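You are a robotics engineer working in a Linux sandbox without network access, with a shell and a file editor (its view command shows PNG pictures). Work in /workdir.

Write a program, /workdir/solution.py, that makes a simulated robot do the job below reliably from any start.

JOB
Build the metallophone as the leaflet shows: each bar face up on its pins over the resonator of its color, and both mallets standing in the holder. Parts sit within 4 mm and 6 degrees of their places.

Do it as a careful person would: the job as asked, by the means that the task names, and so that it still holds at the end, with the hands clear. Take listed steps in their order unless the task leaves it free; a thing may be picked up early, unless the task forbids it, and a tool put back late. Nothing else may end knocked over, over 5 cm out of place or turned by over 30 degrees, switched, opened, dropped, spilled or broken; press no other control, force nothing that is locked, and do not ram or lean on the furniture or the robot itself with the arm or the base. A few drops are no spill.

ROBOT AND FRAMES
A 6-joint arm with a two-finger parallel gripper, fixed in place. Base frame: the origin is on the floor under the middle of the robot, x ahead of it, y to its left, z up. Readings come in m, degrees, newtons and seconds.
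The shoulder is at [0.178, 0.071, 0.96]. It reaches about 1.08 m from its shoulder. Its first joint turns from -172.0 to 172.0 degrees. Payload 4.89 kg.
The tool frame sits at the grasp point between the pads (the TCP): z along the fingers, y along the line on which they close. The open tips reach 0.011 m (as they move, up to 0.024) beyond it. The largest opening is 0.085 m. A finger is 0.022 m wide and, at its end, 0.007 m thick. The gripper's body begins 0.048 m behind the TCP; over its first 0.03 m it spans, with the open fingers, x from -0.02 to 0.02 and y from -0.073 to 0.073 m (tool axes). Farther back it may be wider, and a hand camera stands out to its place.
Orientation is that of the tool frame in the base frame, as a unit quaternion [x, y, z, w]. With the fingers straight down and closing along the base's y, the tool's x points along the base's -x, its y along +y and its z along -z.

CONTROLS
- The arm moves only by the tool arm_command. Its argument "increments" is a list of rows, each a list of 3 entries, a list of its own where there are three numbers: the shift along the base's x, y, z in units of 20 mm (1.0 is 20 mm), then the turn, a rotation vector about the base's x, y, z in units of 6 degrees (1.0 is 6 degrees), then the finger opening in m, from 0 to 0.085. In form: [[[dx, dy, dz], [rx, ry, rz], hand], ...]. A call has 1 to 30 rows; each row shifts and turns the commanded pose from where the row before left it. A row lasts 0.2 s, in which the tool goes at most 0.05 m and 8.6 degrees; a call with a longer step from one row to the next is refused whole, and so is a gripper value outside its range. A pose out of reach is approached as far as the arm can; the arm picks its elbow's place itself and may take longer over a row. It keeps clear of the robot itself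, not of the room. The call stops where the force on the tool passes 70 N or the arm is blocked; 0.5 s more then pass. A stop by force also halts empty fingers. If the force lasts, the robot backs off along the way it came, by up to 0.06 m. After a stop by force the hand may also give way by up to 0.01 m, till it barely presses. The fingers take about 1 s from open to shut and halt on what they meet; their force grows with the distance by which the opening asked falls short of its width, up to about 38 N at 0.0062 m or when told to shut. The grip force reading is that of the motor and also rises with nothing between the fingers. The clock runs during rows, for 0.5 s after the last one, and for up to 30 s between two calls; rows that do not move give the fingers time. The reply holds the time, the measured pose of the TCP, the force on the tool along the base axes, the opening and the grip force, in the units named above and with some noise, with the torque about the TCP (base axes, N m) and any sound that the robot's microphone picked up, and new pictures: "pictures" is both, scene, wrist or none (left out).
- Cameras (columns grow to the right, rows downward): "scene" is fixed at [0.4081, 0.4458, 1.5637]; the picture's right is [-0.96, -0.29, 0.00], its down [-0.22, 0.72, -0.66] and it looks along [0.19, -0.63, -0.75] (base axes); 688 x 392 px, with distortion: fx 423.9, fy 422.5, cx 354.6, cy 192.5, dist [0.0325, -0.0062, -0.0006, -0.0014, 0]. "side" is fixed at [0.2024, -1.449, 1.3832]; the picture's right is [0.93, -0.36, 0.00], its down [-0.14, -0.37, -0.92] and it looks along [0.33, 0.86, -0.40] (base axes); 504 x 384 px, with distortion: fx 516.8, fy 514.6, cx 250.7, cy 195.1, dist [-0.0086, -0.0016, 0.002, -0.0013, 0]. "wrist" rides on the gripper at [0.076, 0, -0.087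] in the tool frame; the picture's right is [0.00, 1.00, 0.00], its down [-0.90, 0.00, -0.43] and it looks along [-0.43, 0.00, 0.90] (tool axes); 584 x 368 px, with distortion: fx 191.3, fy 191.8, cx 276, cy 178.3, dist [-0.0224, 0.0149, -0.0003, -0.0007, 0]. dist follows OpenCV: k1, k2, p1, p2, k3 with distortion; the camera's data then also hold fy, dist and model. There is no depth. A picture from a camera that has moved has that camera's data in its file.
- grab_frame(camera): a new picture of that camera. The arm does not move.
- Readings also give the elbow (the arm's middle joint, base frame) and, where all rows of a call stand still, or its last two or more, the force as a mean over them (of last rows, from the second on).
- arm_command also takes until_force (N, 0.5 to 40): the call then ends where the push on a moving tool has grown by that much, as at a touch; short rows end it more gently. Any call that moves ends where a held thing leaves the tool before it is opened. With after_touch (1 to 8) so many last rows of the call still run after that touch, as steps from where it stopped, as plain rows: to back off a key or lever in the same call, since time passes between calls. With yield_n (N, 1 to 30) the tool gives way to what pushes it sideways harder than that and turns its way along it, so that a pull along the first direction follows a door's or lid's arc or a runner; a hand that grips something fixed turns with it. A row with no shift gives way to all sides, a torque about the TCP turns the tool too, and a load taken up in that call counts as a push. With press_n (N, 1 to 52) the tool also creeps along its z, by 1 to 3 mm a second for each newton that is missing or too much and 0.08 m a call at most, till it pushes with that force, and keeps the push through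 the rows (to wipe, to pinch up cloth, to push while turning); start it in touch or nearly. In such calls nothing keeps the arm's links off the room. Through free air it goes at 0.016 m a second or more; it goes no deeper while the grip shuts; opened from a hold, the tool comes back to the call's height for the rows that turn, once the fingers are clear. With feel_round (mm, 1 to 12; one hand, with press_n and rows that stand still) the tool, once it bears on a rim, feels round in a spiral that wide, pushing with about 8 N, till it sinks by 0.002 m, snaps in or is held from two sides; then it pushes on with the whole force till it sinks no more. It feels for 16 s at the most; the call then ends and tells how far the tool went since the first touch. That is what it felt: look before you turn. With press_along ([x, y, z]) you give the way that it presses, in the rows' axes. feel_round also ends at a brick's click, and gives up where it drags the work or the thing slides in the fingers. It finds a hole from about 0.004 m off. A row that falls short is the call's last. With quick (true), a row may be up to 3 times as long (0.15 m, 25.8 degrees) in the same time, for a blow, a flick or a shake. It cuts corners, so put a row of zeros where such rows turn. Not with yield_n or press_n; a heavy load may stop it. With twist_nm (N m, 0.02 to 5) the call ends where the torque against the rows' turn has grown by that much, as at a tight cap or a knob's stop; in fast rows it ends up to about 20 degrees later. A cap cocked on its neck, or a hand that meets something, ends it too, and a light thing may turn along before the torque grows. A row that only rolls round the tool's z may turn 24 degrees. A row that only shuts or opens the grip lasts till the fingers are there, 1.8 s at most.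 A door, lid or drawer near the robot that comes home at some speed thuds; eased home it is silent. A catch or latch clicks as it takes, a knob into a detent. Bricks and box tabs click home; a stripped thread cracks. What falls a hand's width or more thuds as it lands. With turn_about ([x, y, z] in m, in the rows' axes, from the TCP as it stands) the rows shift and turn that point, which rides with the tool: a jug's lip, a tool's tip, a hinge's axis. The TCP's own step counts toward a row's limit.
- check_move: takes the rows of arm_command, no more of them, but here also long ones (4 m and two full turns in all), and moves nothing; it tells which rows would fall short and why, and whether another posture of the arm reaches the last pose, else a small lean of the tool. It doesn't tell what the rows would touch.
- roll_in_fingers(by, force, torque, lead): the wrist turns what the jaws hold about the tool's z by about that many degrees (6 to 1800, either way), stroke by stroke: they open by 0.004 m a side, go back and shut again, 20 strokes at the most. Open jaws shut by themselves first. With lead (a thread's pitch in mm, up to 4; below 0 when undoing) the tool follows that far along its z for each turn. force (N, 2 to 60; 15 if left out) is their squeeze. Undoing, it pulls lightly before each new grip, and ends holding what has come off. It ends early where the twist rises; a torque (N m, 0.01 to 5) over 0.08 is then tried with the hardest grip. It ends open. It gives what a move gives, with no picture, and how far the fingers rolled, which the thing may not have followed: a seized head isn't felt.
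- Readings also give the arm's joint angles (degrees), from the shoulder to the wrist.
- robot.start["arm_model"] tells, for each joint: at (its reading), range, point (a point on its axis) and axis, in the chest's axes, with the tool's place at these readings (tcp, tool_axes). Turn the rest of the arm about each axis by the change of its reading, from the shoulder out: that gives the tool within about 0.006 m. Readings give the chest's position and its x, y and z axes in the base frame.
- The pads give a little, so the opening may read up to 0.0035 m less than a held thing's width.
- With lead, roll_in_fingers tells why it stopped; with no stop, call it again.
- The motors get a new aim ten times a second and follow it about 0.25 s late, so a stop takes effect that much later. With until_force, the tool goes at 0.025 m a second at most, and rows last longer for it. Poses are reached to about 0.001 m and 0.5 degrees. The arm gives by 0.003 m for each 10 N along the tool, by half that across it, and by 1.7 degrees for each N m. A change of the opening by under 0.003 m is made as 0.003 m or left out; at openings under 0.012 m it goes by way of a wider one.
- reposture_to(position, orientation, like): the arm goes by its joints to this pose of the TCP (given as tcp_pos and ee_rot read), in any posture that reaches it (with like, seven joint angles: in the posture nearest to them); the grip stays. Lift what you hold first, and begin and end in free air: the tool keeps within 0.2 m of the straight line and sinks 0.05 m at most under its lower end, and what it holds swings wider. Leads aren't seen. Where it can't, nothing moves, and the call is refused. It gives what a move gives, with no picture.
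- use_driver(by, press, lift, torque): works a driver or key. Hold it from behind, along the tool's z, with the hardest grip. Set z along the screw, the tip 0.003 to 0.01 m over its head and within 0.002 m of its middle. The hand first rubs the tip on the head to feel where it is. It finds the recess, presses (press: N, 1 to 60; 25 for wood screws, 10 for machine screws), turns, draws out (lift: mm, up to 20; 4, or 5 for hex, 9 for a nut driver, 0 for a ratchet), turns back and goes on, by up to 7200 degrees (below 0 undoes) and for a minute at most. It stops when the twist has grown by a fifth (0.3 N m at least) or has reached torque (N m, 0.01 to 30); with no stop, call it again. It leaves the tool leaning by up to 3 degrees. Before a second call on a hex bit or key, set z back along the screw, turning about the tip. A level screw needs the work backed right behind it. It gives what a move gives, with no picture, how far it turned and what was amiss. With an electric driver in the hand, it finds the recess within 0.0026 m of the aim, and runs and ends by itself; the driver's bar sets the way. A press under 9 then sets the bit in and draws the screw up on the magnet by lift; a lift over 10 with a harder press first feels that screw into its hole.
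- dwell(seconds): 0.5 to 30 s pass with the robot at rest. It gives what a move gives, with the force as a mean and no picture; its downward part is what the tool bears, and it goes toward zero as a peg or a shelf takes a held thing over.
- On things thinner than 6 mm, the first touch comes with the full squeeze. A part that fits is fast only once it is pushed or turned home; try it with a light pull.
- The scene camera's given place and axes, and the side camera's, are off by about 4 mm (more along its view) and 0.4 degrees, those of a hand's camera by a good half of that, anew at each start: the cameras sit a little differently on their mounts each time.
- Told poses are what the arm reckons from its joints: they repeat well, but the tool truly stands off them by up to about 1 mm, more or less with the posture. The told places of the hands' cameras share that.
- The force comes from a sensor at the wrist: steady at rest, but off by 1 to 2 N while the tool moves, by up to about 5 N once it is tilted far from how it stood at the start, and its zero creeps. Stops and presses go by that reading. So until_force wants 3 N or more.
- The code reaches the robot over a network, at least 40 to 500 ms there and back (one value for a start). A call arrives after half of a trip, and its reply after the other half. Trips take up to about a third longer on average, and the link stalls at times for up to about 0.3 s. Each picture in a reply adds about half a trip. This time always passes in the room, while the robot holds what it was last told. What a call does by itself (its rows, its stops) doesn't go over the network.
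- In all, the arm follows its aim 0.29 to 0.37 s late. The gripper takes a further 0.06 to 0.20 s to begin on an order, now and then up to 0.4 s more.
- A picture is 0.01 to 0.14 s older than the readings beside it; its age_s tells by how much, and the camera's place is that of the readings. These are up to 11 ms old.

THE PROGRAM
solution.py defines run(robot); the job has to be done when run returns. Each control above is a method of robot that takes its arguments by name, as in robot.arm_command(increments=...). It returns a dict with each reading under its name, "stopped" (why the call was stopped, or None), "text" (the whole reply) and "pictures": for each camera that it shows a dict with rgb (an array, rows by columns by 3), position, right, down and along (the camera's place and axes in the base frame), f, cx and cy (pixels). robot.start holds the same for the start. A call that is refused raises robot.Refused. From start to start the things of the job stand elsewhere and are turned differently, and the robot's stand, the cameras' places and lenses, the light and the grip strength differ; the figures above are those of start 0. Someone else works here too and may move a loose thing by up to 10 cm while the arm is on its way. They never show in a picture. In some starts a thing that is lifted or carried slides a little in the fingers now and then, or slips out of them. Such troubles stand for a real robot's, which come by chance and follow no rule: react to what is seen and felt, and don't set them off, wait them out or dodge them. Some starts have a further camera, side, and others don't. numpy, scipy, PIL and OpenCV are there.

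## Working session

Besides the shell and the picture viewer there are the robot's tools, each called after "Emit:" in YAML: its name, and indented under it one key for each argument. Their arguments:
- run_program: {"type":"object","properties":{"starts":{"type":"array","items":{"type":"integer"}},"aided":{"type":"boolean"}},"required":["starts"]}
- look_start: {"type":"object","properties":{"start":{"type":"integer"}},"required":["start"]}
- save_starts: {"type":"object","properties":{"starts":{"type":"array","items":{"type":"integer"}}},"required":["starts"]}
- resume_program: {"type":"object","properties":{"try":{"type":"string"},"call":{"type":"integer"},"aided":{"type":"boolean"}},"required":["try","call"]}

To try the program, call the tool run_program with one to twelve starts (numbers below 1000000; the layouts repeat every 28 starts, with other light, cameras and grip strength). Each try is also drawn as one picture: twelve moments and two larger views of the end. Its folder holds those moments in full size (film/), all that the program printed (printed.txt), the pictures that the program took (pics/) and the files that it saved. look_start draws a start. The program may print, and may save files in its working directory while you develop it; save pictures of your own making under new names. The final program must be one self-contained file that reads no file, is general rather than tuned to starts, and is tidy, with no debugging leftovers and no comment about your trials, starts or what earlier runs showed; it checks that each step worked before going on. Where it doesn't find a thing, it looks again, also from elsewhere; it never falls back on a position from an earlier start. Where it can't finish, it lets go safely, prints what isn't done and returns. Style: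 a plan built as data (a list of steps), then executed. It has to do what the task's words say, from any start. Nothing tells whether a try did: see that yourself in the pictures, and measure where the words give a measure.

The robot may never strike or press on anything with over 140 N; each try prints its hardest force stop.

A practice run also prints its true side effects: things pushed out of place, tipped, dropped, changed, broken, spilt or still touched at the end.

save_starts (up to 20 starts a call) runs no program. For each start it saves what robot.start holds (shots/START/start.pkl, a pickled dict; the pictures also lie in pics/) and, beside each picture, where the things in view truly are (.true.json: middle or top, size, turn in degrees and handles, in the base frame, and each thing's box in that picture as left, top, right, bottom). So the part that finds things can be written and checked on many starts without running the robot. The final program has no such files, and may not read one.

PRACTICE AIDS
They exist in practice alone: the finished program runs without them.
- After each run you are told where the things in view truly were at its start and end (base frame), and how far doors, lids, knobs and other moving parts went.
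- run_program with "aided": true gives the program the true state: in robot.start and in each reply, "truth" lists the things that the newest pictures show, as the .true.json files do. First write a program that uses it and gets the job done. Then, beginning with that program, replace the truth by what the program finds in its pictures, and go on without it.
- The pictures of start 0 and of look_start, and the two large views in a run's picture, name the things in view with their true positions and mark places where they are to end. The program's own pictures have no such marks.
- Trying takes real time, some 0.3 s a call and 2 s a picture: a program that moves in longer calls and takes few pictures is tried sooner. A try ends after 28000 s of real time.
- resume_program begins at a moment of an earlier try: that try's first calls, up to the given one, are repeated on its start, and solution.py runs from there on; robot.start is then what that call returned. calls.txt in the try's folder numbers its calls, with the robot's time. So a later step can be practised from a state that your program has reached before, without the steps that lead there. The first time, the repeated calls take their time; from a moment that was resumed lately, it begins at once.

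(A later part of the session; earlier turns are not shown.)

Emit:
run_program:
  starts: [28,29,4,38,13,14,18,19,48,22,25,27]
  aided: true

```text
start 28: the program ran to its end; ended at 30 s after 18 calls; force stops 0; side effects: none; picture: runs/006_start28/film.png
truly, at the start (base frame, m): pin rail middle [0.56, -0.27, 0.765], turned -90.0 degrees; pin rail middle [0.615, -0.27, 0.765], turned -90.0 degrees; low c tone bar middle [0.718, 0.06, 0.76], turned -90.0 degrees; red resonator middle [0.728, -0.566, 0.788], turned -90.0 degrees; d tone bar middle [0.55, 0.06, 0.76], turned -90.0 degrees; orange resonator middle [0.668, -0.626, 0.784], turned -90.0 degrees; e tone bar middle [0.83, 0.06, 0.76], turned -90.0 degrees; yellow resonator middle [0.728, -0.686, 0.78], turned -90.0 degrees; f tone bar middle [0.606, 0.06, 0.76], turned -90.0 degrees; green resonator middle [0.668, -0.506, 0.778], turned -90.0 degrees; g tone bar middle [0.55, -0.6, 0.76], turned -90.0 degrees; blue resonator middle [0.656, -0.685, 0.775], turned -157.0 degrees; a tone bar middle [0.763, 0.073, 0.76], turned -87.0 degrees; purple resonator middle [0.739, -0.633, 0.772], turned -125.0 degrees; b tone bar middle [0.662, 0.06, 0.76], turned -90.0 degrees; pink resonator middle [0.668, -0.566, 0.769], turned -90.0 degrees
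truly, at the end (base frame, m): pin rail middle [0.56, -0.27, 0.765], turned -90.0 degrees; pin rail middle [0.615, -0.27, 0.765], turned -90.0 degrees; low c tone bar middle [0.718, 0.06, 0.76], turned -90.0 degrees; red resonator middle [0.728, -0.566, 0.788], turned -90.0 degrees; d tone bar middle [0.55, 0.06, 0.76], turned -90.0 degrees; orange resonator middle [0.668, -0.626, 0.784], turned -90.0 degrees; e tone bar middle [0.83, 0.06, 0.76], turned -90.0 degrees; yellow resonator middle [0.728, -0.686, 0.78], turned -90.0 degrees; f tone bar middle [0.606, 0.06, 0.76], turned -90.0 degrees; green resonator middle [0.668, -0.506, 0.778], turned -90.0 degrees; g tone bar middle [0.55, -0.6, 0.76], turned -90.0 degrees; blue resonator middle [0.656, -0.685, 0.775], turned -157.0 degrees; a tone bar middle [0.763, 0.073, 0.76], turned -87.0 degrees; purple resonator middle [0.739, -0.633, 0.772], turned -125.0 degrees; b tone bar middle [0.662, 0.06, 0.76], turned -90.0 degrees; pink resonator middle [0.668, -0.566, 0.769], turned -90.0 degrees

start 29: the program ran to its end; ended at 24 s after 18 calls; force stops 0; side effects: none; picture: runs/006_start29/film.png
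truly, at the start (base frame, m): pin rail middle [0.56, -0.27, 0.765], turned -90.0 degrees; pin rail middle [0.615, -0.27, 0.765], turned -90.0 degrees; low c tone bar middle [0.718, 0.06, 0.76], turned -90.0 degrees; red resonator middle [0.727, -0.611, 0.788], turned 0.0 degrees; d tone bar middle [0.55, 0.06, 0.76], turned -90.0 degrees; orange resonator middle [0.668, -0.626, 0.784], turned -90.0 degrees; e tone bar middle [0.83, 0.06, 0.76], turned -90.0 degrees; yellow resonator middle [0.728, -0.686, 0.78], turned -90.0 degrees; f tone bar middle [0.606, 0.06, 0.76], turned -90.0 degrees; green resonator middle [0.538, -0.511, 0.778], turned 86.0 degrees; g tone bar middle [0.524, -0.661, 0.757], turned -73.0 degrees; blue resonator middle [0.668, -0.686, 0.775], turned -90.0 degrees; a tone bar middle [0.774, 0.06, 0.76], turned -90.0 degrees; purple resonator middle [0.656, -0.5, 0.772], turned -86.0 degrees; b tone bar middle [0.662, 0.06, 0.76], turned -90.0 degrees; pink resonator middle [0.668, -0.566, 0.769], turned -90.0 degrees
truly, at the end (base frame, m): pin rail middle [0.56, -0.27, 0.765], turned -90.0 degrees; pin rail middle [0.615, -0.27, 0.765], turned -90.0 degrees; low c tone bar middle [0.718, 0.06, 0.76], turned -90.0 degrees; red resonator middle [0.727, -0.611, 0.788], turned 0.0 degrees; d tone bar middle [0.55, 0.06, 0.76], turned -90.0 degrees; orange resonator middle [0.668, -0.626, 0.784], turned -90.0 degrees; e tone bar middle [0.83, 0.06, 0.76], turned -90.0 degrees; yellow resonator middle [0.728, -0.686, 0.78], turned -90.0 degrees; f tone bar middle [0.606, 0.06, 0.76], turned -90.0 degrees; green resonator middle [0.538, -0.511, 0.778], turned 86.0 degrees; g tone bar middle [0.524, -0.661, 0.757], turned -73.0 degrees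; blue resonator middle [0.668, -0.686, 0.775], turned -90.0 degrees; a tone bar middle [0.774, 0.06, 0.76], turned -90.0 degrees; purple resonator middle [0.656, -0.5, 0.772], turned -86.0 degrees; b tone bar middle [0.662, 0.06, 0.76], turned -90.0 degrees; pink resonator middle [0.668, -0.566, 0.769], turned -90.0 degrees

start 4: the program ran to its end; ended at 24 s after 18 calls; force stops 0; side effects: none; picture: runs/006_start4/film.png
truly, at the start (base frame, m): pin rail middle [0.56, -0.27, 0.765], turned -90.0 degrees; pin rail middle [0.615, -0.27, 0.765], turned -90.0 degrees; low c tone bar middle [0.718, 0.06, 0.76], turned -90.0 degrees; red resonator middle [0.719, -0.561, 0.788], turned -70.0 degrees; d tone bar middle [0.55, 0.06, 0.76], turned -90.0 degrees; orange resonator middle [0.668, -0.626, 0.784], turned -90.0 degrees; e tone bar middle [0.83, 0.06, 0.76], turned -90.0 degrees; yellow resonator middle [0.728, -0.686, 0.78], turned -90.0 degrees; f tone bar middle [0.606, 0.06, 0.76], turned -90.0 degrees; green resonator middle [0.609, -0.497, 0.778], turned -174.0 degrees; g tone bar middle [0.55, -0.6, 0.76], turned -90.0 degrees; blue resonator middle [0.661, -0.696, 0.775], turned -4.0 degrees; a tone bar middle [0.774, 0.06, 0.76], turned -90.0 degrees; purple resonator middle [0.728, -0.626, 0.772], turned -90.0 degrees; b tone bar middle [0.662, 0.06, 0.76], turned -90.0 degrees; pink resonator middle [0.886, -0.412, 0.761], turned 68.0 degrees
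truly, at the end (base frame, m): pin rail middle [0.56, -0.27, 0.765], turned -90.0 degrees; pin rail middle [0.615, -0.27, 0.765], turned -90.0 degrees; low c tone bar middle [0.718, 0.06, 0.76], turned -90.0 degrees; red resonator middle [0.719, -0.561, 0.788], turned -70.0 degrees; d tone bar middle [0.55, 0.06, 0.76], turned -90.0 degrees; orange resonator middle [0.668, -0.626, 0.784], turned -90.0 degrees; e tone bar middle [0.83, 0.06, 0.76], turned -90.0 degrees; yellow resonator middle [0.728, -0.686, 0.78], turned -90.0 degrees; f tone bar middle [0.606, 0.06, 0.76], turned -90.0 degrees; green resonator middle [0.609, -0.497, 0.778], turned -174.0 degrees; g tone bar middle [0.55, -0.6, 0.76], turned -90.0 degrees; blue resonator middle [0.661, -0.696, 0.775], turned -4.0 degrees; a tone bar middle [0.774, 0.06, 0.76], turned -90.0 degrees; purple resonator middle [0.728, -0.626, 0.772], turned -90.0 degrees; b tone bar middle [0.662, 0.06, 0.76], turned -90.0 degrees; pink resonator middle [0.886, -0.412, 0.761], turned 68.0 degrees

start 38: the program ran to its end; ended at 26 s after 18 calls; force stops 0; side effects: none; picture: runs/006_start38/film.png
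truly, at the start (base frame, m): pin rail middle [0.616, -0.12, 0.765], turned -82.0 degrees; pin rail middle [0.715, -0.12, 0.765], turned -90.0 degrees; low c tone bar middle [0.818, 0.21, 0.76], turned -90.0 degrees; red resonator middle [0.822, -0.429, 0.788], turned 95.0 degrees; d tone bar middle [0.65, 0.21, 0.76], turned -90.0 degrees; orange resonator middle [0.768, -0.476, 0.784], turned -90.0 degrees; e tone bar middle [0.93, 0.21, 0.76], turned -90.0 degrees; yellow resonator middle [0.828, -0.536, 0.78], turned -90.0 degrees; f tone bar middle [0.706, 0.21, 0.76], turned -90.0 degrees; green resonator middle [0.838, -0.355, 0.778], turned 117.0 degrees; g tone bar middle [0.65, -0.45, 0.76], turned -90.0 degrees; blue resonator middle [0.768, -0.536, 0.775], turned -90.0 degrees; a tone bar middle [0.874, 0.21, 0.76], turned -90.0 degrees; purple resonator middle [0.828, -0.476, 0.772], turned -90.0 degrees; b tone bar middle [0.762, 0.21, 0.76], turned -90.0 degrees; pink resonator middle [0.663, -0.335, 0.769], turned -5.0 degrees
truly, at the end (base frame, m): pin rail middle [0.616, -0.12, 0.765], turned -82.0 degrees; pin rail middle [0.715, -0.12, 0.765], turned -90.0 degrees; low c tone bar middle [0.818, 0.21, 0.76], turned -90.0 degrees; red resonator middle [0.822, -0.429, 0.788], turned 95.0 degrees; d tone bar middle [0.65, 0.21, 0.76], turned -90.0 degrees; orange resonator middle [0.768, -0.476, 0.784], turned -90.0 degrees; e tone bar middle [0.93, 0.21, 0.76], turned -90.0 degrees; yellow resonator middle [0.828, -0.536, 0.78], turned -90.0 degrees; f tone bar middle [0.706, 0.21, 0.76], turned -90.0 degrees; green resonator middle [0.838, -0.355, 0.778], turned 117.0 degrees; g tone bar middle [0.65, -0.45, 0.76], turned -90.0 degrees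; blue resonator middle [0.768, -0.536, 0.775], turned -90.0 degrees; a tone bar middle [0.874, 0.21, 0.76], turned -90.0 degrees; purple resonator middle [0.828, -0.476, 0.772], turned -90.0 degrees; b tone bar middle [0.762, 0.21, 0.76], turned -90.0 degrees; pink resonator middle [0.663, -0.335, 0.769], turned -5.0 degrees

start 13: the program ran to its end; ended at 25 s after 18 calls; force stops 0; side effects: none; picture: runs/006_start13/film.png
truly, at the start (base frame, m): pin rail middle [0.66, -0.17, 0.765], turned -90.0 degrees; pin rail middle [0.715, -0.17, 0.765], turned -90.0 degrees; low c tone bar middle [0.818, 0.16, 0.76], turned -90.0 degrees; red resonator middle [0.828, -0.466, 0.788], turned -90.0 degrees; d tone bar middle [0.65, 0.16, 0.76], turned -90.0 degrees; orange resonator middle [0.768, -0.526, 0.784], turned -90.0 degrees; e tone bar middle [0.93, 0.16, 0.76], turned -90.0 degrees; yellow resonator middle [0.828, -0.586, 0.78], turned -90.0 degrees; f tone bar middle [0.706, 0.16, 0.76], turned -90.0 degrees; green resonator middle [0.768, -0.406, 0.778], turned -90.0 degrees; g tone bar middle [0.65, -0.5, 0.76], turned -90.0 degrees; blue resonator middle [0.768, -0.586, 0.775], turned -90.0 degrees; a tone bar middle [0.874, 0.16, 0.76], turned -90.0 degrees; purple resonator middle [0.828, -0.526, 0.772], turned -90.0 degrees; b tone bar middle [0.762, 0.16, 0.76], turned -90.0 degrees; pink resonator middle [0.768, -0.466, 0.769], turned -90.0 degrees
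truly, at the end (base frame, m): pin rail middle [0.66, -0.17, 0.765], turned -90.0 degrees; pin rail middle [0.715, -0.17, 0.765], turned -90.0 degrees; low c tone bar middle [0.818, 0.16, 0.76], turned -90.0 degrees; red resonator middle [0.828, -0.466, 0.788], turned -90.0 degrees; d tone bar middle [0.65, 0.16, 0.76], turned -90.0 degrees; orange resonator middle [0.768, -0.526, 0.784], turned -90.0 degrees; e tone bar middle [0.93, 0.16, 0.76], turned -90.0 degrees; yellow resonator middle [0.828, -0.586, 0.78], turned -90.0 degrees; f tone bar middle [0.706, 0.16, 0.76], turned -90.0 degrees; green resonator middle [0.768, -0.406, 0.778], turned -90.0 degrees; g tone bar middle [0.65, -0.5, 0.76], turned -90.0 degrees; blue resonator middle [0.768, -0.586, 0.775], turned -90.0 degrees; a tone bar middle [0.874, 0.16, 0.76], turned -90.0 degrees; purple resonator middle [0.828, -0.526, 0.772], turned -90.0 degrees; b tone bar middle [0.762, 0.16, 0.76], turned -90.0 degrees; pink resonator middle [0.768, -0.466, 0.769], turned -90.0 degrees

start 14: the program ran to its end; ended at 31 s after 18 calls; force stops 0; side effects: none; picture: runs/006_start14/film.png
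truly, at the start (base frame, m): pin rail middle [0.61, -0.17, 0.765], turned -90.0 degrees; pin rail middle [0.665, -0.17, 0.765], turned -90.0 degrees; low c tone bar middle [0.768, 0.16, 0.76], turned -90.0 degrees; red resonator middle [0.944, -0.327, 0.777], turned -164.0 degrees; d tone bar middle [0.6, 0.16, 0.76], turned -90.0 degrees; orange resonator middle [0.718, -0.526, 0.784], turned -90.0 degrees; e tone bar middle [0.88, 0.16, 0.76], turned -90.0 degrees; yellow resonator middle [0.763, -0.594, 0.78], turned -179.0 degrees; f tone bar middle [0.656, 0.16, 0.76], turned -90.0 degrees; green resonator middle [0.718, -0.406, 0.778], turned -90.0 degrees; g tone bar middle [0.6, -0.5, 0.76], turned -90.0 degrees; blue resonator middle [0.718, -0.586, 0.775], turned -90.0 degrees; a tone bar middle [0.824, 0.16, 0.76], turned -90.0 degrees; purple resonator middle [0.778, -0.526, 0.772], turned -90.0 degrees; b tone bar middle [0.712, 0.16, 0.76], turned -90.0 degrees; pink resonator middle [0.718, -0.466, 0.769], turned -90.0 degrees
truly, at the end (base frame, m): pin rail middle [0.61, -0.17, 0.765], turned -90.0 degrees; pin rail middle [0.665, -0.17, 0.765], turned -90.0 degrees; low c tone bar middle [0.768, 0.16, 0.76], turned -90.0 degrees; red resonator middle [0.944, -0.327, 0.777], turned -164.0 degrees; d tone bar middle [0.6, 0.16, 0.76], turned -90.0 degrees; orange resonator middle [0.718, -0.526, 0.784], turned -90.0 degrees; e tone bar middle [0.88, 0.16, 0.76], turned -90.0 degrees; yellow resonator middle [0.763, -0.594, 0.78], turned -179.0 degrees; f tone bar middle [0.656, 0.16, 0.76], turned -90.0 degrees; green resonator middle [0.718, -0.406, 0.778], turned -90.0 degrees; g tone bar middle [0.6, -0.5, 0.76], turned -90.0 degrees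; blue resonator middle [0.718, -0.586, 0.775], turned -90.0 degrees; a tone bar middle [0.824, 0.16, 0.76], turned -90.0 degrees; purple resonator middle [0.778, -0.526, 0.772], turned -90.0 degrees; b tone bar middle [0.712, 0.16, 0.76], turned -90.0 degrees; pink resonator middle [0.718, -0.466, 0.769], turned -90.0 degrees

start 18: the program ran to its end; ended at 25 s after 18 calls; force stops 0; side effects: none; picture: runs/006_start18/film.png
truly, at the start (base frame, m): pin rail middle [0.61, -0.22, 0.765], turned -90.0 degrees; pin rail middle [0.665, -0.22, 0.765], turned -90.0 degrees; low c tone bar middle [0.768, 0.11, 0.76], turned -90.0 degrees; red resonator middle [0.606, -0.439, 0.788], turned 180.0 degrees; d tone bar middle [0.6, 0.11, 0.76], turned -90.0 degrees; orange resonator middle [0.718, -0.576, 0.784], turned -90.0 degrees; e tone bar middle [0.88, 0.11, 0.76], turned -90.0 degrees; yellow resonator middle [0.778, -0.636, 0.78], turned -90.0 degrees; f tone bar middle [0.656, 0.11, 0.76], turned -90.0 degrees; green resonator middle [0.718, -0.456, 0.778], turned -90.0 degrees; g tone bar middle [0.6, -0.55, 0.76], turned -90.0 degrees; blue resonator middle [0.71, -0.636, 0.775], turned -100.0 degrees; a tone bar middle [0.824, 0.11, 0.76], turned -90.0 degrees; purple resonator middle [0.77, -0.548, 0.772], turned 16.0 degrees; b tone bar middle [0.712, 0.11, 0.76], turned -90.0 degrees; pink resonator middle [0.718, -0.516, 0.769], turned -90.0 degrees
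truly, at the end (base frame, m): pin rail middle [0.61, -0.22, 0.765], turned -90.0 degrees; pin rail middle [0.665, -0.22, 0.765], turned -90.0 degrees; low c tone bar middle [0.768, 0.11, 0.76], turned -90.0 degrees; red resonator middle [0.606, -0.439, 0.788], turned 180.0 degrees; d tone bar middle [0.6, 0.11, 0.76], turned -90.0 degrees; orange resonator middle [0.718, -0.576, 0.784], turned -90.0 degrees; e tone bar middle [0.88, 0.11, 0.76], turned -90.0 degrees; yellow resonator middle [0.778, -0.636, 0.78], turned -90.0 degrees; f tone bar middle [0.656, 0.11, 0.76], turned -90.0 degrees; green resonator middle [0.718, -0.456, 0.778], turned -90.0 degrees; g tone bar middle [0.6, -0.55, 0.76], turned -90.0 degrees; blue resonator middle [0.71, -0.636, 0.775], turned -100.0 degrees; a tone bar middle [0.824, 0.11, 0.76], turned -90.0 degrees; purple resonator middle [0.77, -0.548, 0.772], turned 16.0 degrees; b tone bar middle [0.712, 0.11, 0.76], turned -90.0 degrees; pink resonator middle [0.718, -0.516, 0.769], turned -90.0 degrees

start 19: the program ran to its end; ended at 25 s after 18 calls; force stops 0; side effects: none; picture: runs/006_start19/film.png
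truly, at the start (base frame, m): pin rail middle [0.66, -0.12, 0.765], turned -90.0 degrees; pin rail middle [0.715, -0.12, 0.765], turned -90.0 degrees; low c tone bar middle [0.818, 0.21, 0.76], turned -90.0 degrees; red resonator middle [0.828, -0.416, 0.788], turned -90.0 degrees; d tone bar middle [0.65, 0.21, 0.76], turned -90.0 degrees; orange resonator middle [0.765, -0.459, 0.784], turned -61.0 degrees; e tone bar middle [0.93, 0.21, 0.76], turned -90.0 degrees; yellow resonator middle [0.837, -0.543, 0.78], turned -70.0 degrees; f tone bar middle [0.706, 0.21, 0.76], turned -90.0 degrees; green resonator middle [0.768, -0.356, 0.778], turned -90.0 degrees; g tone bar middle [0.616, -0.473, 0.751], turned -90.0 degrees; blue resonator middle [0.768, -0.536, 0.775], turned -90.0 degrees; a tone bar middle [0.874, 0.21, 0.76], turned -90.0 degrees; purple resonator middle [0.828, -0.476, 0.772], turned -90.0 degrees; b tone bar middle [0.762, 0.21, 0.76], turned -90.0 degrees; pink resonator middle [0.705, -0.346, 0.769], turned -123.0 degrees
truly, at the end (base frame, m): pin rail middle [0.66, -0.12, 0.765], turned -90.0 degrees; pin rail middle [0.715, -0.12, 0.765], turned -90.0 degrees; low c tone bar middle [0.818, 0.21, 0.76], turned -90.0 degrees; red resonator middle [0.828, -0.416, 0.788], turned -90.0 degrees; d tone bar middle [0.65, 0.21, 0.76], turned -90.0 degrees; orange resonator middle [0.765, -0.459, 0.784], turned -61.0 degrees; e tone bar middle [0.93, 0.21, 0.76], turned -90.0 degrees; yellow resonator middle [0.837, -0.543, 0.78], turned -70.0 degrees; f tone bar middle [0.706, 0.21, 0.76], turned -90.0 degrees; green resonator middle [0.768, -0.356, 0.778], turned -90.0 degrees; g tone bar middle [0.616, -0.473, 0.751], turned -90.0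 degrees; blue resonator middle [0.768, -0.536, 0.775], turned -90.0 degrees; a tone bar middle [0.874, 0.21, 0.76], turned -90.0 degrees; purple resonator middle [0.828, -0.476, 0.772], turned -90.0 degrees; b tone bar middle [0.762, 0.21, 0.76], turned -90.0 degrees; pink resonator middle [0.705, -0.346, 0.769], turned -123.0 degrees

start 48: the program ran to its end; ended at 27 s after 18 calls; force stops 0; side effects: none; picture: runs/006_start48/film.png
truly, at the start (base frame, m): pin rail middle [0.61, -0.07, 0.765], turned -90.0 degrees; pin rail middle [0.665, -0.07, 0.765], turned -90.0 degrees; low c tone bar middle [0.768, 0.26, 0.76], turned -90.0 degrees; red resonator middle [0.778, -0.366, 0.788], turned -90.0 degrees; d tone bar middle [0.6, 0.26, 0.76], turned -90.0 degrees; orange resonator middle [0.783, -0.478, 0.784], turned 107.0 degrees; e tone bar middle [0.88, 0.26, 0.76], turned -90.0 degrees; yellow resonator middle [0.784, -0.311, 0.78], turned -131.0 degrees; f tone bar middle [0.656, 0.26, 0.76], turned -90.0 degrees; green resonator middle [0.718, -0.306, 0.778], turned -90.0 degrees; g tone bar middle [0.6, -0.4, 0.76], turned -90.0 degrees; blue resonator middle [0.718, -0.486, 0.775], turned -90.0 degrees; a tone bar middle [0.824, 0.26, 0.76], turned -90.0 degrees; purple resonator middle [0.778, -0.426, 0.772], turned -90.0 degrees; b tone bar middle [0.712, 0.26, 0.76], turned -90.0 degrees; pink resonator middle [0.718, -0.366, 0.769], turned -90.0 degrees
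truly, at the end (base frame, m): pin rail middle [0.61, -0.07, 0.765], turned -90.0 degrees; pin rail middle [0.665, -0.07, 0.765], turned -90.0 degrees; low c tone bar middle [0.768, 0.26, 0.76], turned -90.0 degrees; red resonator middle [0.778, -0.366, 0.788], turned -90.0 degrees; d tone bar middle [0.6, 0.26, 0.76], turned -90.0 degrees; orange resonator middle [0.783, -0.478, 0.784], turned 107.0 degrees; e tone bar middle [0.88, 0.26, 0.76], turned -90.0 degrees; yellow resonator middle [0.784, -0.311, 0.78], turned -131.0 degrees; f tone bar middle [0.656, 0.26, 0.76], turned -90.0 degrees; green resonator middle [0.718, -0.306, 0.778], turned -90.0 degrees; g tone bar middle [0.6, -0.4, 0.76], turned -90.0 degrees; blue resonator middle [0.718, -0.486, 0.775], turned -90.0 degrees; a tone bar middle [0.824, 0.26, 0.76], turned -90.0 degrees; purple resonator middle [0.778, -0.426, 0.772], turned -90.0 degrees; b tone bar middle [0.712, 0.26, 0.76], turned -90.0 degrees; pink resonator middle [0.718, -0.366, 0.769], turned -90.0 degrees

start 22: the program ran to its end; ended at 26 s after 18 calls; force stops 0; side effects: none; picture: runs/006_start22/film.png
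truly, at the start (base frame, m): pin rail middle [0.61, -0.22, 0.765], turned -90.0 degrees; pin rail middle [0.665, -0.22, 0.765], turned -90.0 degrees; low c tone bar middle [0.768, 0.11, 0.76], turned -90.0 degrees; red resonator middle [0.778, -0.516, 0.788], turned -90.0 degrees; d tone bar middle [0.6, 0.11, 0.76], turned -90.0 degrees; orange resonator middle [0.718, -0.576, 0.784], turned -90.0 degrees; e tone bar middle [0.88, 0.11, 0.76], turned -90.0 degrees; yellow resonator middle [0.778, -0.636, 0.78], turned -90.0 degrees; f tone bar middle [0.656, 0.11, 0.76], turned -90.0 degrees; green resonator middle [0.937, -0.329, 0.767], turned 134.0 degrees; g tone bar middle [0.586, -0.554, 0.76], turned 73.0 degrees; blue resonator middle [0.708, -0.628, 0.775], turned 118.0 degrees; a tone bar middle [0.824, 0.11, 0.76], turned -90.0 degrees; purple resonator middle [0.778, -0.576, 0.772], turned -90.0 degrees; b tone bar middle [0.712, 0.11, 0.76], turned -90.0 degrees; pink resonator middle [0.678, -0.443, 0.769], turned -117.0 degrees
truly, at the end (base frame, m): pin rail middle [0.61, -0.22, 0.765], turned -90.0 degrees; pin rail middle [0.665, -0.22, 0.765], turned -90.0 degrees; low c tone bar middle [0.768, 0.11, 0.76], turned -90.0 degrees; red resonator middle [0.778, -0.516, 0.788], turned -90.0 degrees; d tone bar middle [0.6, 0.11, 0.76], turned -90.0 degrees; orange resonator middle [0.718, -0.576, 0.784], turned -90.0 degrees; e tone bar middle [0.88, 0.11, 0.76], turned -90.0 degrees; yellow resonator middle [0.778, -0.636, 0.78], turned -90.0 degrees; f tone bar middle [0.656, 0.11, 0.76], turned -90.0 degrees; green resonator middle [0.937, -0.329, 0.767], turned 134.0 degrees; g tone bar middle [0.586, -0.554, 0.76], turned 73.0 degrees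; blue resonator middle [0.708, -0.628, 0.775], turned 118.0 degrees; a tone bar middle [0.824, 0.11, 0.76], turned -90.0 degrees; purple resonator middle [0.778, -0.576, 0.772], turned -90.0 degrees; b tone bar middle [0.712, 0.11, 0.76], turned -90.0 degrees; pink resonator middle [0.678, -0.443, 0.769], turned -117.0 degrees

start 25: the program ran to its end; ended at 32 s after 18 calls; force stops 0; side effects: none; picture: runs/006_start25/film.png
truly, at the start (base frame, m): pin rail middle [0.543, -0.182, 0.748], turned -90.0 degrees; pin rail middle [0.665, -0.22, 0.765], turned -90.0 degrees; low c tone bar middle [0.768, 0.11, 0.76], turned -90.0 degrees; red resonator middle [0.683, -0.448, 0.788], turned -88.0 degrees; d tone bar middle [0.6, 0.11, 0.76], turned -90.0 degrees; orange resonator middle [0.718, -0.576, 0.784], turned -90.0 degrees; e tone bar middle [0.88, 0.11, 0.76], turned -90.0 degrees; yellow resonator middle [0.94, -0.37, 0.769], turned 136.0 degrees; f tone bar middle [0.656, 0.11, 0.76], turned -90.0 degrees; green resonator middle [0.596, -0.432, 0.778], turned 114.0 degrees; g tone bar middle [0.6, -0.55, 0.76], turned -90.0 degrees; blue resonator middle [0.718, -0.636, 0.775], turned -90.0 degrees; a tone bar middle [0.824, 0.11, 0.76], turned -90.0 degrees; purple resonator middle [0.772, -0.544, 0.772], turned 78.0 degrees; b tone bar middle [0.712, 0.11, 0.76], turned -90.0 degrees; pink resonator middle [0.718, -0.499, 0.769], turned 176.0 degrees
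truly, at the end (base frame, m): pin rail middle [0.543, -0.182, 0.748], turned -90.0 degrees; pin rail middle [0.665, -0.22, 0.765], turned -90.0 degrees; low c tone bar middle [0.768, 0.11, 0.76], turned -90.0 degrees; red resonator middle [0.683, -0.448, 0.788], turned -88.0 degrees; d tone bar middle [0.6, 0.11, 0.76], turned -90.0 degrees; orange resonator middle [0.718, -0.576, 0.784], turned -90.0 degrees; e tone bar middle [0.88, 0.11, 0.76], turned -90.0 degrees; yellow resonator middle [0.94, -0.37, 0.769], turned 136.0 degrees; f tone bar middle [0.656, 0.11, 0.76], turned -90.0 degrees; green resonator middle [0.596, -0.432, 0.778], turned 114.0 degrees; g tone bar middle [0.6, -0.55, 0.76], turned -90.0 degrees; blue resonator middle [0.718, -0.636, 0.775], turned -90.0 degrees; a tone bar middle [0.824, 0.11, 0.76], turned -90.0 degrees; purple resonator middle [0.772, -0.544, 0.772], turned 78.0 degrees; b tone bar middle [0.712, 0.11, 0.76], turned -90.0 degrees; pink resonator middle [0.718, -0.499, 0.769], turned 176.0 degrees

start 27: the program ran to its end; ended at 30 s after 18 calls; force stops 0; side effects: none; picture: runs/006_start27/film.png
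truly, at the start (base frame, m): pin rail middle [0.61, -0.12, 0.765], turned -90.0 degrees; pin rail middle [0.665, -0.12, 0.765], turned -90.0 degrees; low c tone bar middle [0.768, 0.21, 0.76], turned -90.0 degrees; red resonator middle [0.778, -0.416, 0.788], turned -90.0 degrees; d tone bar middle [0.6, 0.21, 0.76], turned -90.0 degrees; orange resonator middle [0.733, -0.474, 0.784], turned -178.0 degrees; e tone bar middle [0.88, 0.21, 0.76], turned -90.0 degrees; yellow resonator middle [0.778, -0.536, 0.78], turned -90.0 degrees; f tone bar middle [0.656, 0.21, 0.76], turned -90.0 degrees; green resonator middle [0.656, -0.344, 0.778], turned -24.0 degrees; g tone bar middle [0.6, -0.45, 0.76], turned -90.0 degrees; blue resonator middle [0.718, -0.536, 0.775], turned -90.0 degrees; a tone bar middle [0.819, 0.187, 0.758], turned 99.0 degrees; purple resonator middle [0.778, -0.476, 0.772], turned -90.0 degrees; b tone bar middle [0.712, 0.21, 0.76], turned -90.0 degrees; pink resonator middle [0.718, -0.416, 0.769], turned -90.0 degrees
truly, at the end (base frame, m): pin rail middle [0.61, -0.12, 0.765], turned -90.0 degrees; pin rail middle [0.665, -0.12, 0.765], turned -90.0 degrees; low c tone bar middle [0.768, 0.21, 0.76], turned -90.0 degrees; red resonator middle [0.778, -0.416, 0.788], turned -90.0 degrees; d tone bar middle [0.6, 0.21, 0.76], turned -90.0 degrees; orange resonator middle [0.733, -0.474, 0.784], turned -178.0 degrees; e tone bar middle [0.88, 0.21, 0.76], turned -90.0 degrees; yellow resonator middle [0.778, -0.536, 0.78], turned -90.0 degrees; f tone bar middle [0.656, 0.21, 0.76], turned -90.0 degrees; green resonator middle [0.656, -0.344, 0.778], turned -24.0 degrees; g tone bar middle [0.6, -0.45, 0.76], turned -90.0 degrees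; blue resonator middle [0.718, -0.536, 0.775], turned -90.0 degrees; a tone bar middle [0.819, 0.187, 0.758], turned 99.0 degrees; purple resonator middle [0.778, -0.476, 0.772], turned -90.0 degrees; b tone bar middle [0.712, 0.21, 0.76], turned -90.0 degrees; pink resonator middle [0.718, -0.416, 0.769], turned -90.0 degrees
```

```bash
cd /workdir; ls runs
```

```text
002_start1
004_start0
005_start17
005_start3
006_start13
006_start14
006_start18
006_start19
006_start22
006_start25
006_start27
006_start28
006_start29
006_start38
006_start4
006_start48
```

```bash
cd /workdir && ls && cat src/a_head.py src/b_shapes.py
```

```text
base.py
calib.py
dev.py
lib.py
pics
runs
shots
solution.py
src
start0
up.py
v
"""Build the metallophone: resonators, pin rails, tone bars and mallets, in the leaflet's order.

Every part has a small 3D model. Parts are found by searching the pictures for their outlines and
colours, and measured by fitting the model's edges to the hand camera's pictures. Grasps are chosen
with a model of the arm and the hand, so that they reach and stay clear at both ends of a carry.
Lengths are in metres and angles in degrees unless a name says otherwise.
"""
from collections import namedtuple
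from itertools import product

import cv2
import numpy as np
from scipy.spatial.transform import Rotation

MM = 0.001
X, Y, Z = np.eye(3)


# ---------------------------------------------------------------- poses

def unit(v):
    return v / np.maximum(np.linalg.norm(v, axis=-1, keepdims=True), 1e-12)


def turn(axis, degrees):
    return Rotation.from_rotvec(np.multiply.outer(np.radians(degrees), axis)).as_matrix()


def rotvec(rotation):
    return Rotation.from_matrix(rotation).as_rotvec(degrees=True)


def pose(position=(0, 0, 0), rotation=np.eye(3)):
    """A 4 x 4 pose, or a stack of them."""
    position, rotation = np.asarray(position, float), np.asarray(rotation, float)
    out = np.zeros(np.broadcast_shapes(position.shape[:-1], rotation.shape[:-2]) + (4, 4))
    out[..., :3, :3], out[..., :3, 3], out[..., 3, 3] = rotation, position, 1
    return out


def inverse(T):
    back = np.swapaxes(T[..., :3, :3], -1, -2)
    return pose(-(back @ T[..., :3, 3:])[..., 0], back)


def apply(T, points):
    return np.asarray(points, float) @ np.swapaxes(T[..., :3, :3], -1, -2) + T[..., None, :3, 3]


def shifted(T, by):
    return pose(T[..., :3, 3] + by, T[..., :3, :3])


def nudge(step):
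    """The pose of a small step: a shift in metres, then a rotation vector in radians."""
    return pose(step[:3], Rotation.from_rotvec(step[3:]).as_matrix())


def step_of(T):
    return np.r_[T[:3, 3], Rotation.from_matrix(T[:3, :3]).as_rotvec()]


def axes_from(z, x):
    """The rotation with this z axis and with its x axis as near to x as can be."""
    z = unit(np.asarray(z, float))
    y = unit(np.cross(z, x))
    return np.stack(np.broadcast_arrays(np.cross(y, z), y, z), -1)


def angle(a, b):
    return np.degrees(np.arccos(np.clip(np.sum(unit(a) * unit(b), -1), -1, 1)))


# ---------------------------------------------------------------- models of the things

class Shape:
    """Solids (boxes, and rods along z) and the edges that a picture shows of them, in millimetres.

    An edge point has a place, a tangent, a vector that points out of the feature, and a tone:
    -1 where the feature is darker than what surrounds it, +1 where it is lighter, 0 for either.
    """

    def __init__(self):
        self.boxes, self.rods = np.zeros((0, 6)), np.zeros((0, 5))
        self.edges, self.flanks, self.balls = np.zeros((0, 11)), np.zeros((0, 6)), np.zeros((0, 4))

    def _add(self, places, tangents, outs, tone, weight):
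        extra = np.tile([tone, weight], (len(places), 1))
        rows = np.c_[places * MM, np.broadcast_to(tangents, places.shape), np.broadcast_to(outs, places.shape), extra]
        self.edges = np.r_[self.edges, rows]

    def line(self, a, b, weight=1.0, pitch=4.0):
        a, b = np.array(a, float), np.array(b, float)
        count = max(2, int(np.linalg.norm(b - a) / pitch + 0.3))
        self._add(a + np.outer((np.arange(count) + 0.5) / count, b - a), unit(b - a), 0 * a, 0, weight)

    def circle(self, centre, radius, tone=0, weight=1.0):
        count = 12 if radius < 7 else 28
        phase = 2 * np.pi * (np.arange(count) + 0.5) / count
        outs = np.c_[np.cos(phase), np.sin(phase), 0 * phase]
        self._add(centre + radius * outs, np.cross(Z, outs), outs, tone, weight)

    def box(self, xs, ys, zs, weight=1.0, pitch=4.0):
        low, high = np.array([sorted(xs), sorted(ys), sorted(zs)], float).T
        self.boxes = np.r_[self.boxes, [np.r_[low + high, high - low] * MM / 2]]
        for corner, axis in product(product((0, 1), repeat=3), range(3)):
            if weight and not corner[axis] and high[axis] - low[axis] > 4:
                a = np.where(corner, high, low)
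                self.line(a, np.where(np.arange(3) == axis, high, a), weight, pitch)

    def rod(self, x, y, zs, radius, tone=0, weight=1.0):
        self.rods = np.r_[self.rods, [np.array([x, y, np.mean(zs), radius, np.ptp(zs) / 2]) * MM]]
        count = max(3, int(np.ptp(zs) / 3 + 0.3))
        for z in min(zs) + np.ptp(zs) * (np.arange(count) + 0.5) / count:
            self.flanks = np.r_[self.flanks, [[x * MM, y * MM, z * MM, radius * MM, tone, weight]]]

    def ball(self, z, radius):
        self.rods = np.r_[self.rods, [np.array([0, 0, z, 0.85 * radius, 0.7 * radius]) * MM]]
        self.balls = np.r_[self.balls, [np.array([0, 0, z, radius]) * MM]]

    def outline(self, eye):
        """The edge points for an eye at this place: the fixed ones, and the flanks of what is round."""
        found = [self.edges]
        if len(self.flanks):
            middles, radius = self.flanks[:, :3], self.flanks[:, 3:4]
            towards = (eye - middles) * [1, 1, 0]
            share = np.minimum(radius / np.linalg.norm(towards, axis=1, keepdims=True), 0.999)
            for side in (-1, 1):
                outs = share * unit(towards) + side * np.sqrt(1 - share ** 2) * np.cross(Z, unit(towards))
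                found.append(np.c_[middles + radius * outs, np.tile(Z, (len(outs), 1)), outs, self.flanks[:, 4:]])
        for *middle, radius in self.balls:
            u, v, w = axes_from(eye - middle, X + 0.3 * Y).T
            share = radius / np.linalg.norm(eye - middle)
            phase = np.linspace(0, 2 * np.pi, 24, endpoint=False)[:, None]
            round_ = np.cos(phase) * u + np.sin(phase) * v
            outs = share * w + np.sqrt(1 - share ** 2) * round_
            found.append(np.c_[middle + radius * outs, np.cross(w, round_), outs, np.tile([-1, 1], (24, 1))])
        return np.concatenate(found)

    def hides(self, eye, points, skin):
        """Which points lie behind the solids, taken as thinner by skin, for an eye at this place."""
        rays = points - eye
        rays[np.abs(rays) < 1e-9] = 1e-9
        hidden = np.zeros(len(points), bool)
        for box in self.boxes:
            a, b = (box[:3] - box[3:] + skin - eye) / rays, (box[:3] + box[3:] - skin - eye) / rays
            enter, leave = np.minimum(a, b).max(1), np.maximum(a, b).min(1)
            hidden |= (enter < leave) & (enter < 1) & (leave > 0)
        flat = np.sum(rays[:, :2] ** 2, 1)
        for x, y, z, radius, half in self.rods:
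            offset = eye[:2] - (x, y)
            middle = -(rays[:, :2] @ offset) / flat
            square = middle ** 2 - (offset @ offset - (radius - skin) ** 2) / flat
            span = np.sqrt(np.maximum(square, 0))
            a, b = (z - half + skin - eye[2]) / rays[:, 2], (z + half - skin - eye[2]) / rays[:, 2]
            enter, leave = np.maximum(middle - span, np.minimum(a, b)), np.minimum(middle + span, np.maximum(a, b))
            hidden |= (square > 0) & (enter < leave) & (enter < 1) & (leave > 0)
        return hidden

    def distance(self, points):
        """How far the points are from the solids; below zero inside them."""
        overs = [np.abs(points - box[:3]) - box[3:] for box in self.boxes]
        for x, y, z, radius, half in self.rods:
            overs.append(np.stack([np.hypot(points[..., 0] - x, points[..., 1] - y) - radius,
                                   np.abs(points[..., 2] - z) - half], -1))
        return np.min([np.linalg.norm(np.maximum(over, 0), axis=-1) + np.minimum(over.max(-1), 0)
                       for over in overs], 0)

    def corners(self):
        """The corners of the box around all solids."""
        middles = np.r_[self.boxes[:, :3], self.rods[:, :3]]
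        halves = np.r_[self.boxes[:, 3:], self.rods[:, [3, 3, 4]]]
        return np.array(list(product(*zip((middles - halves).min(0), (middles + halves).max(0)))))
```

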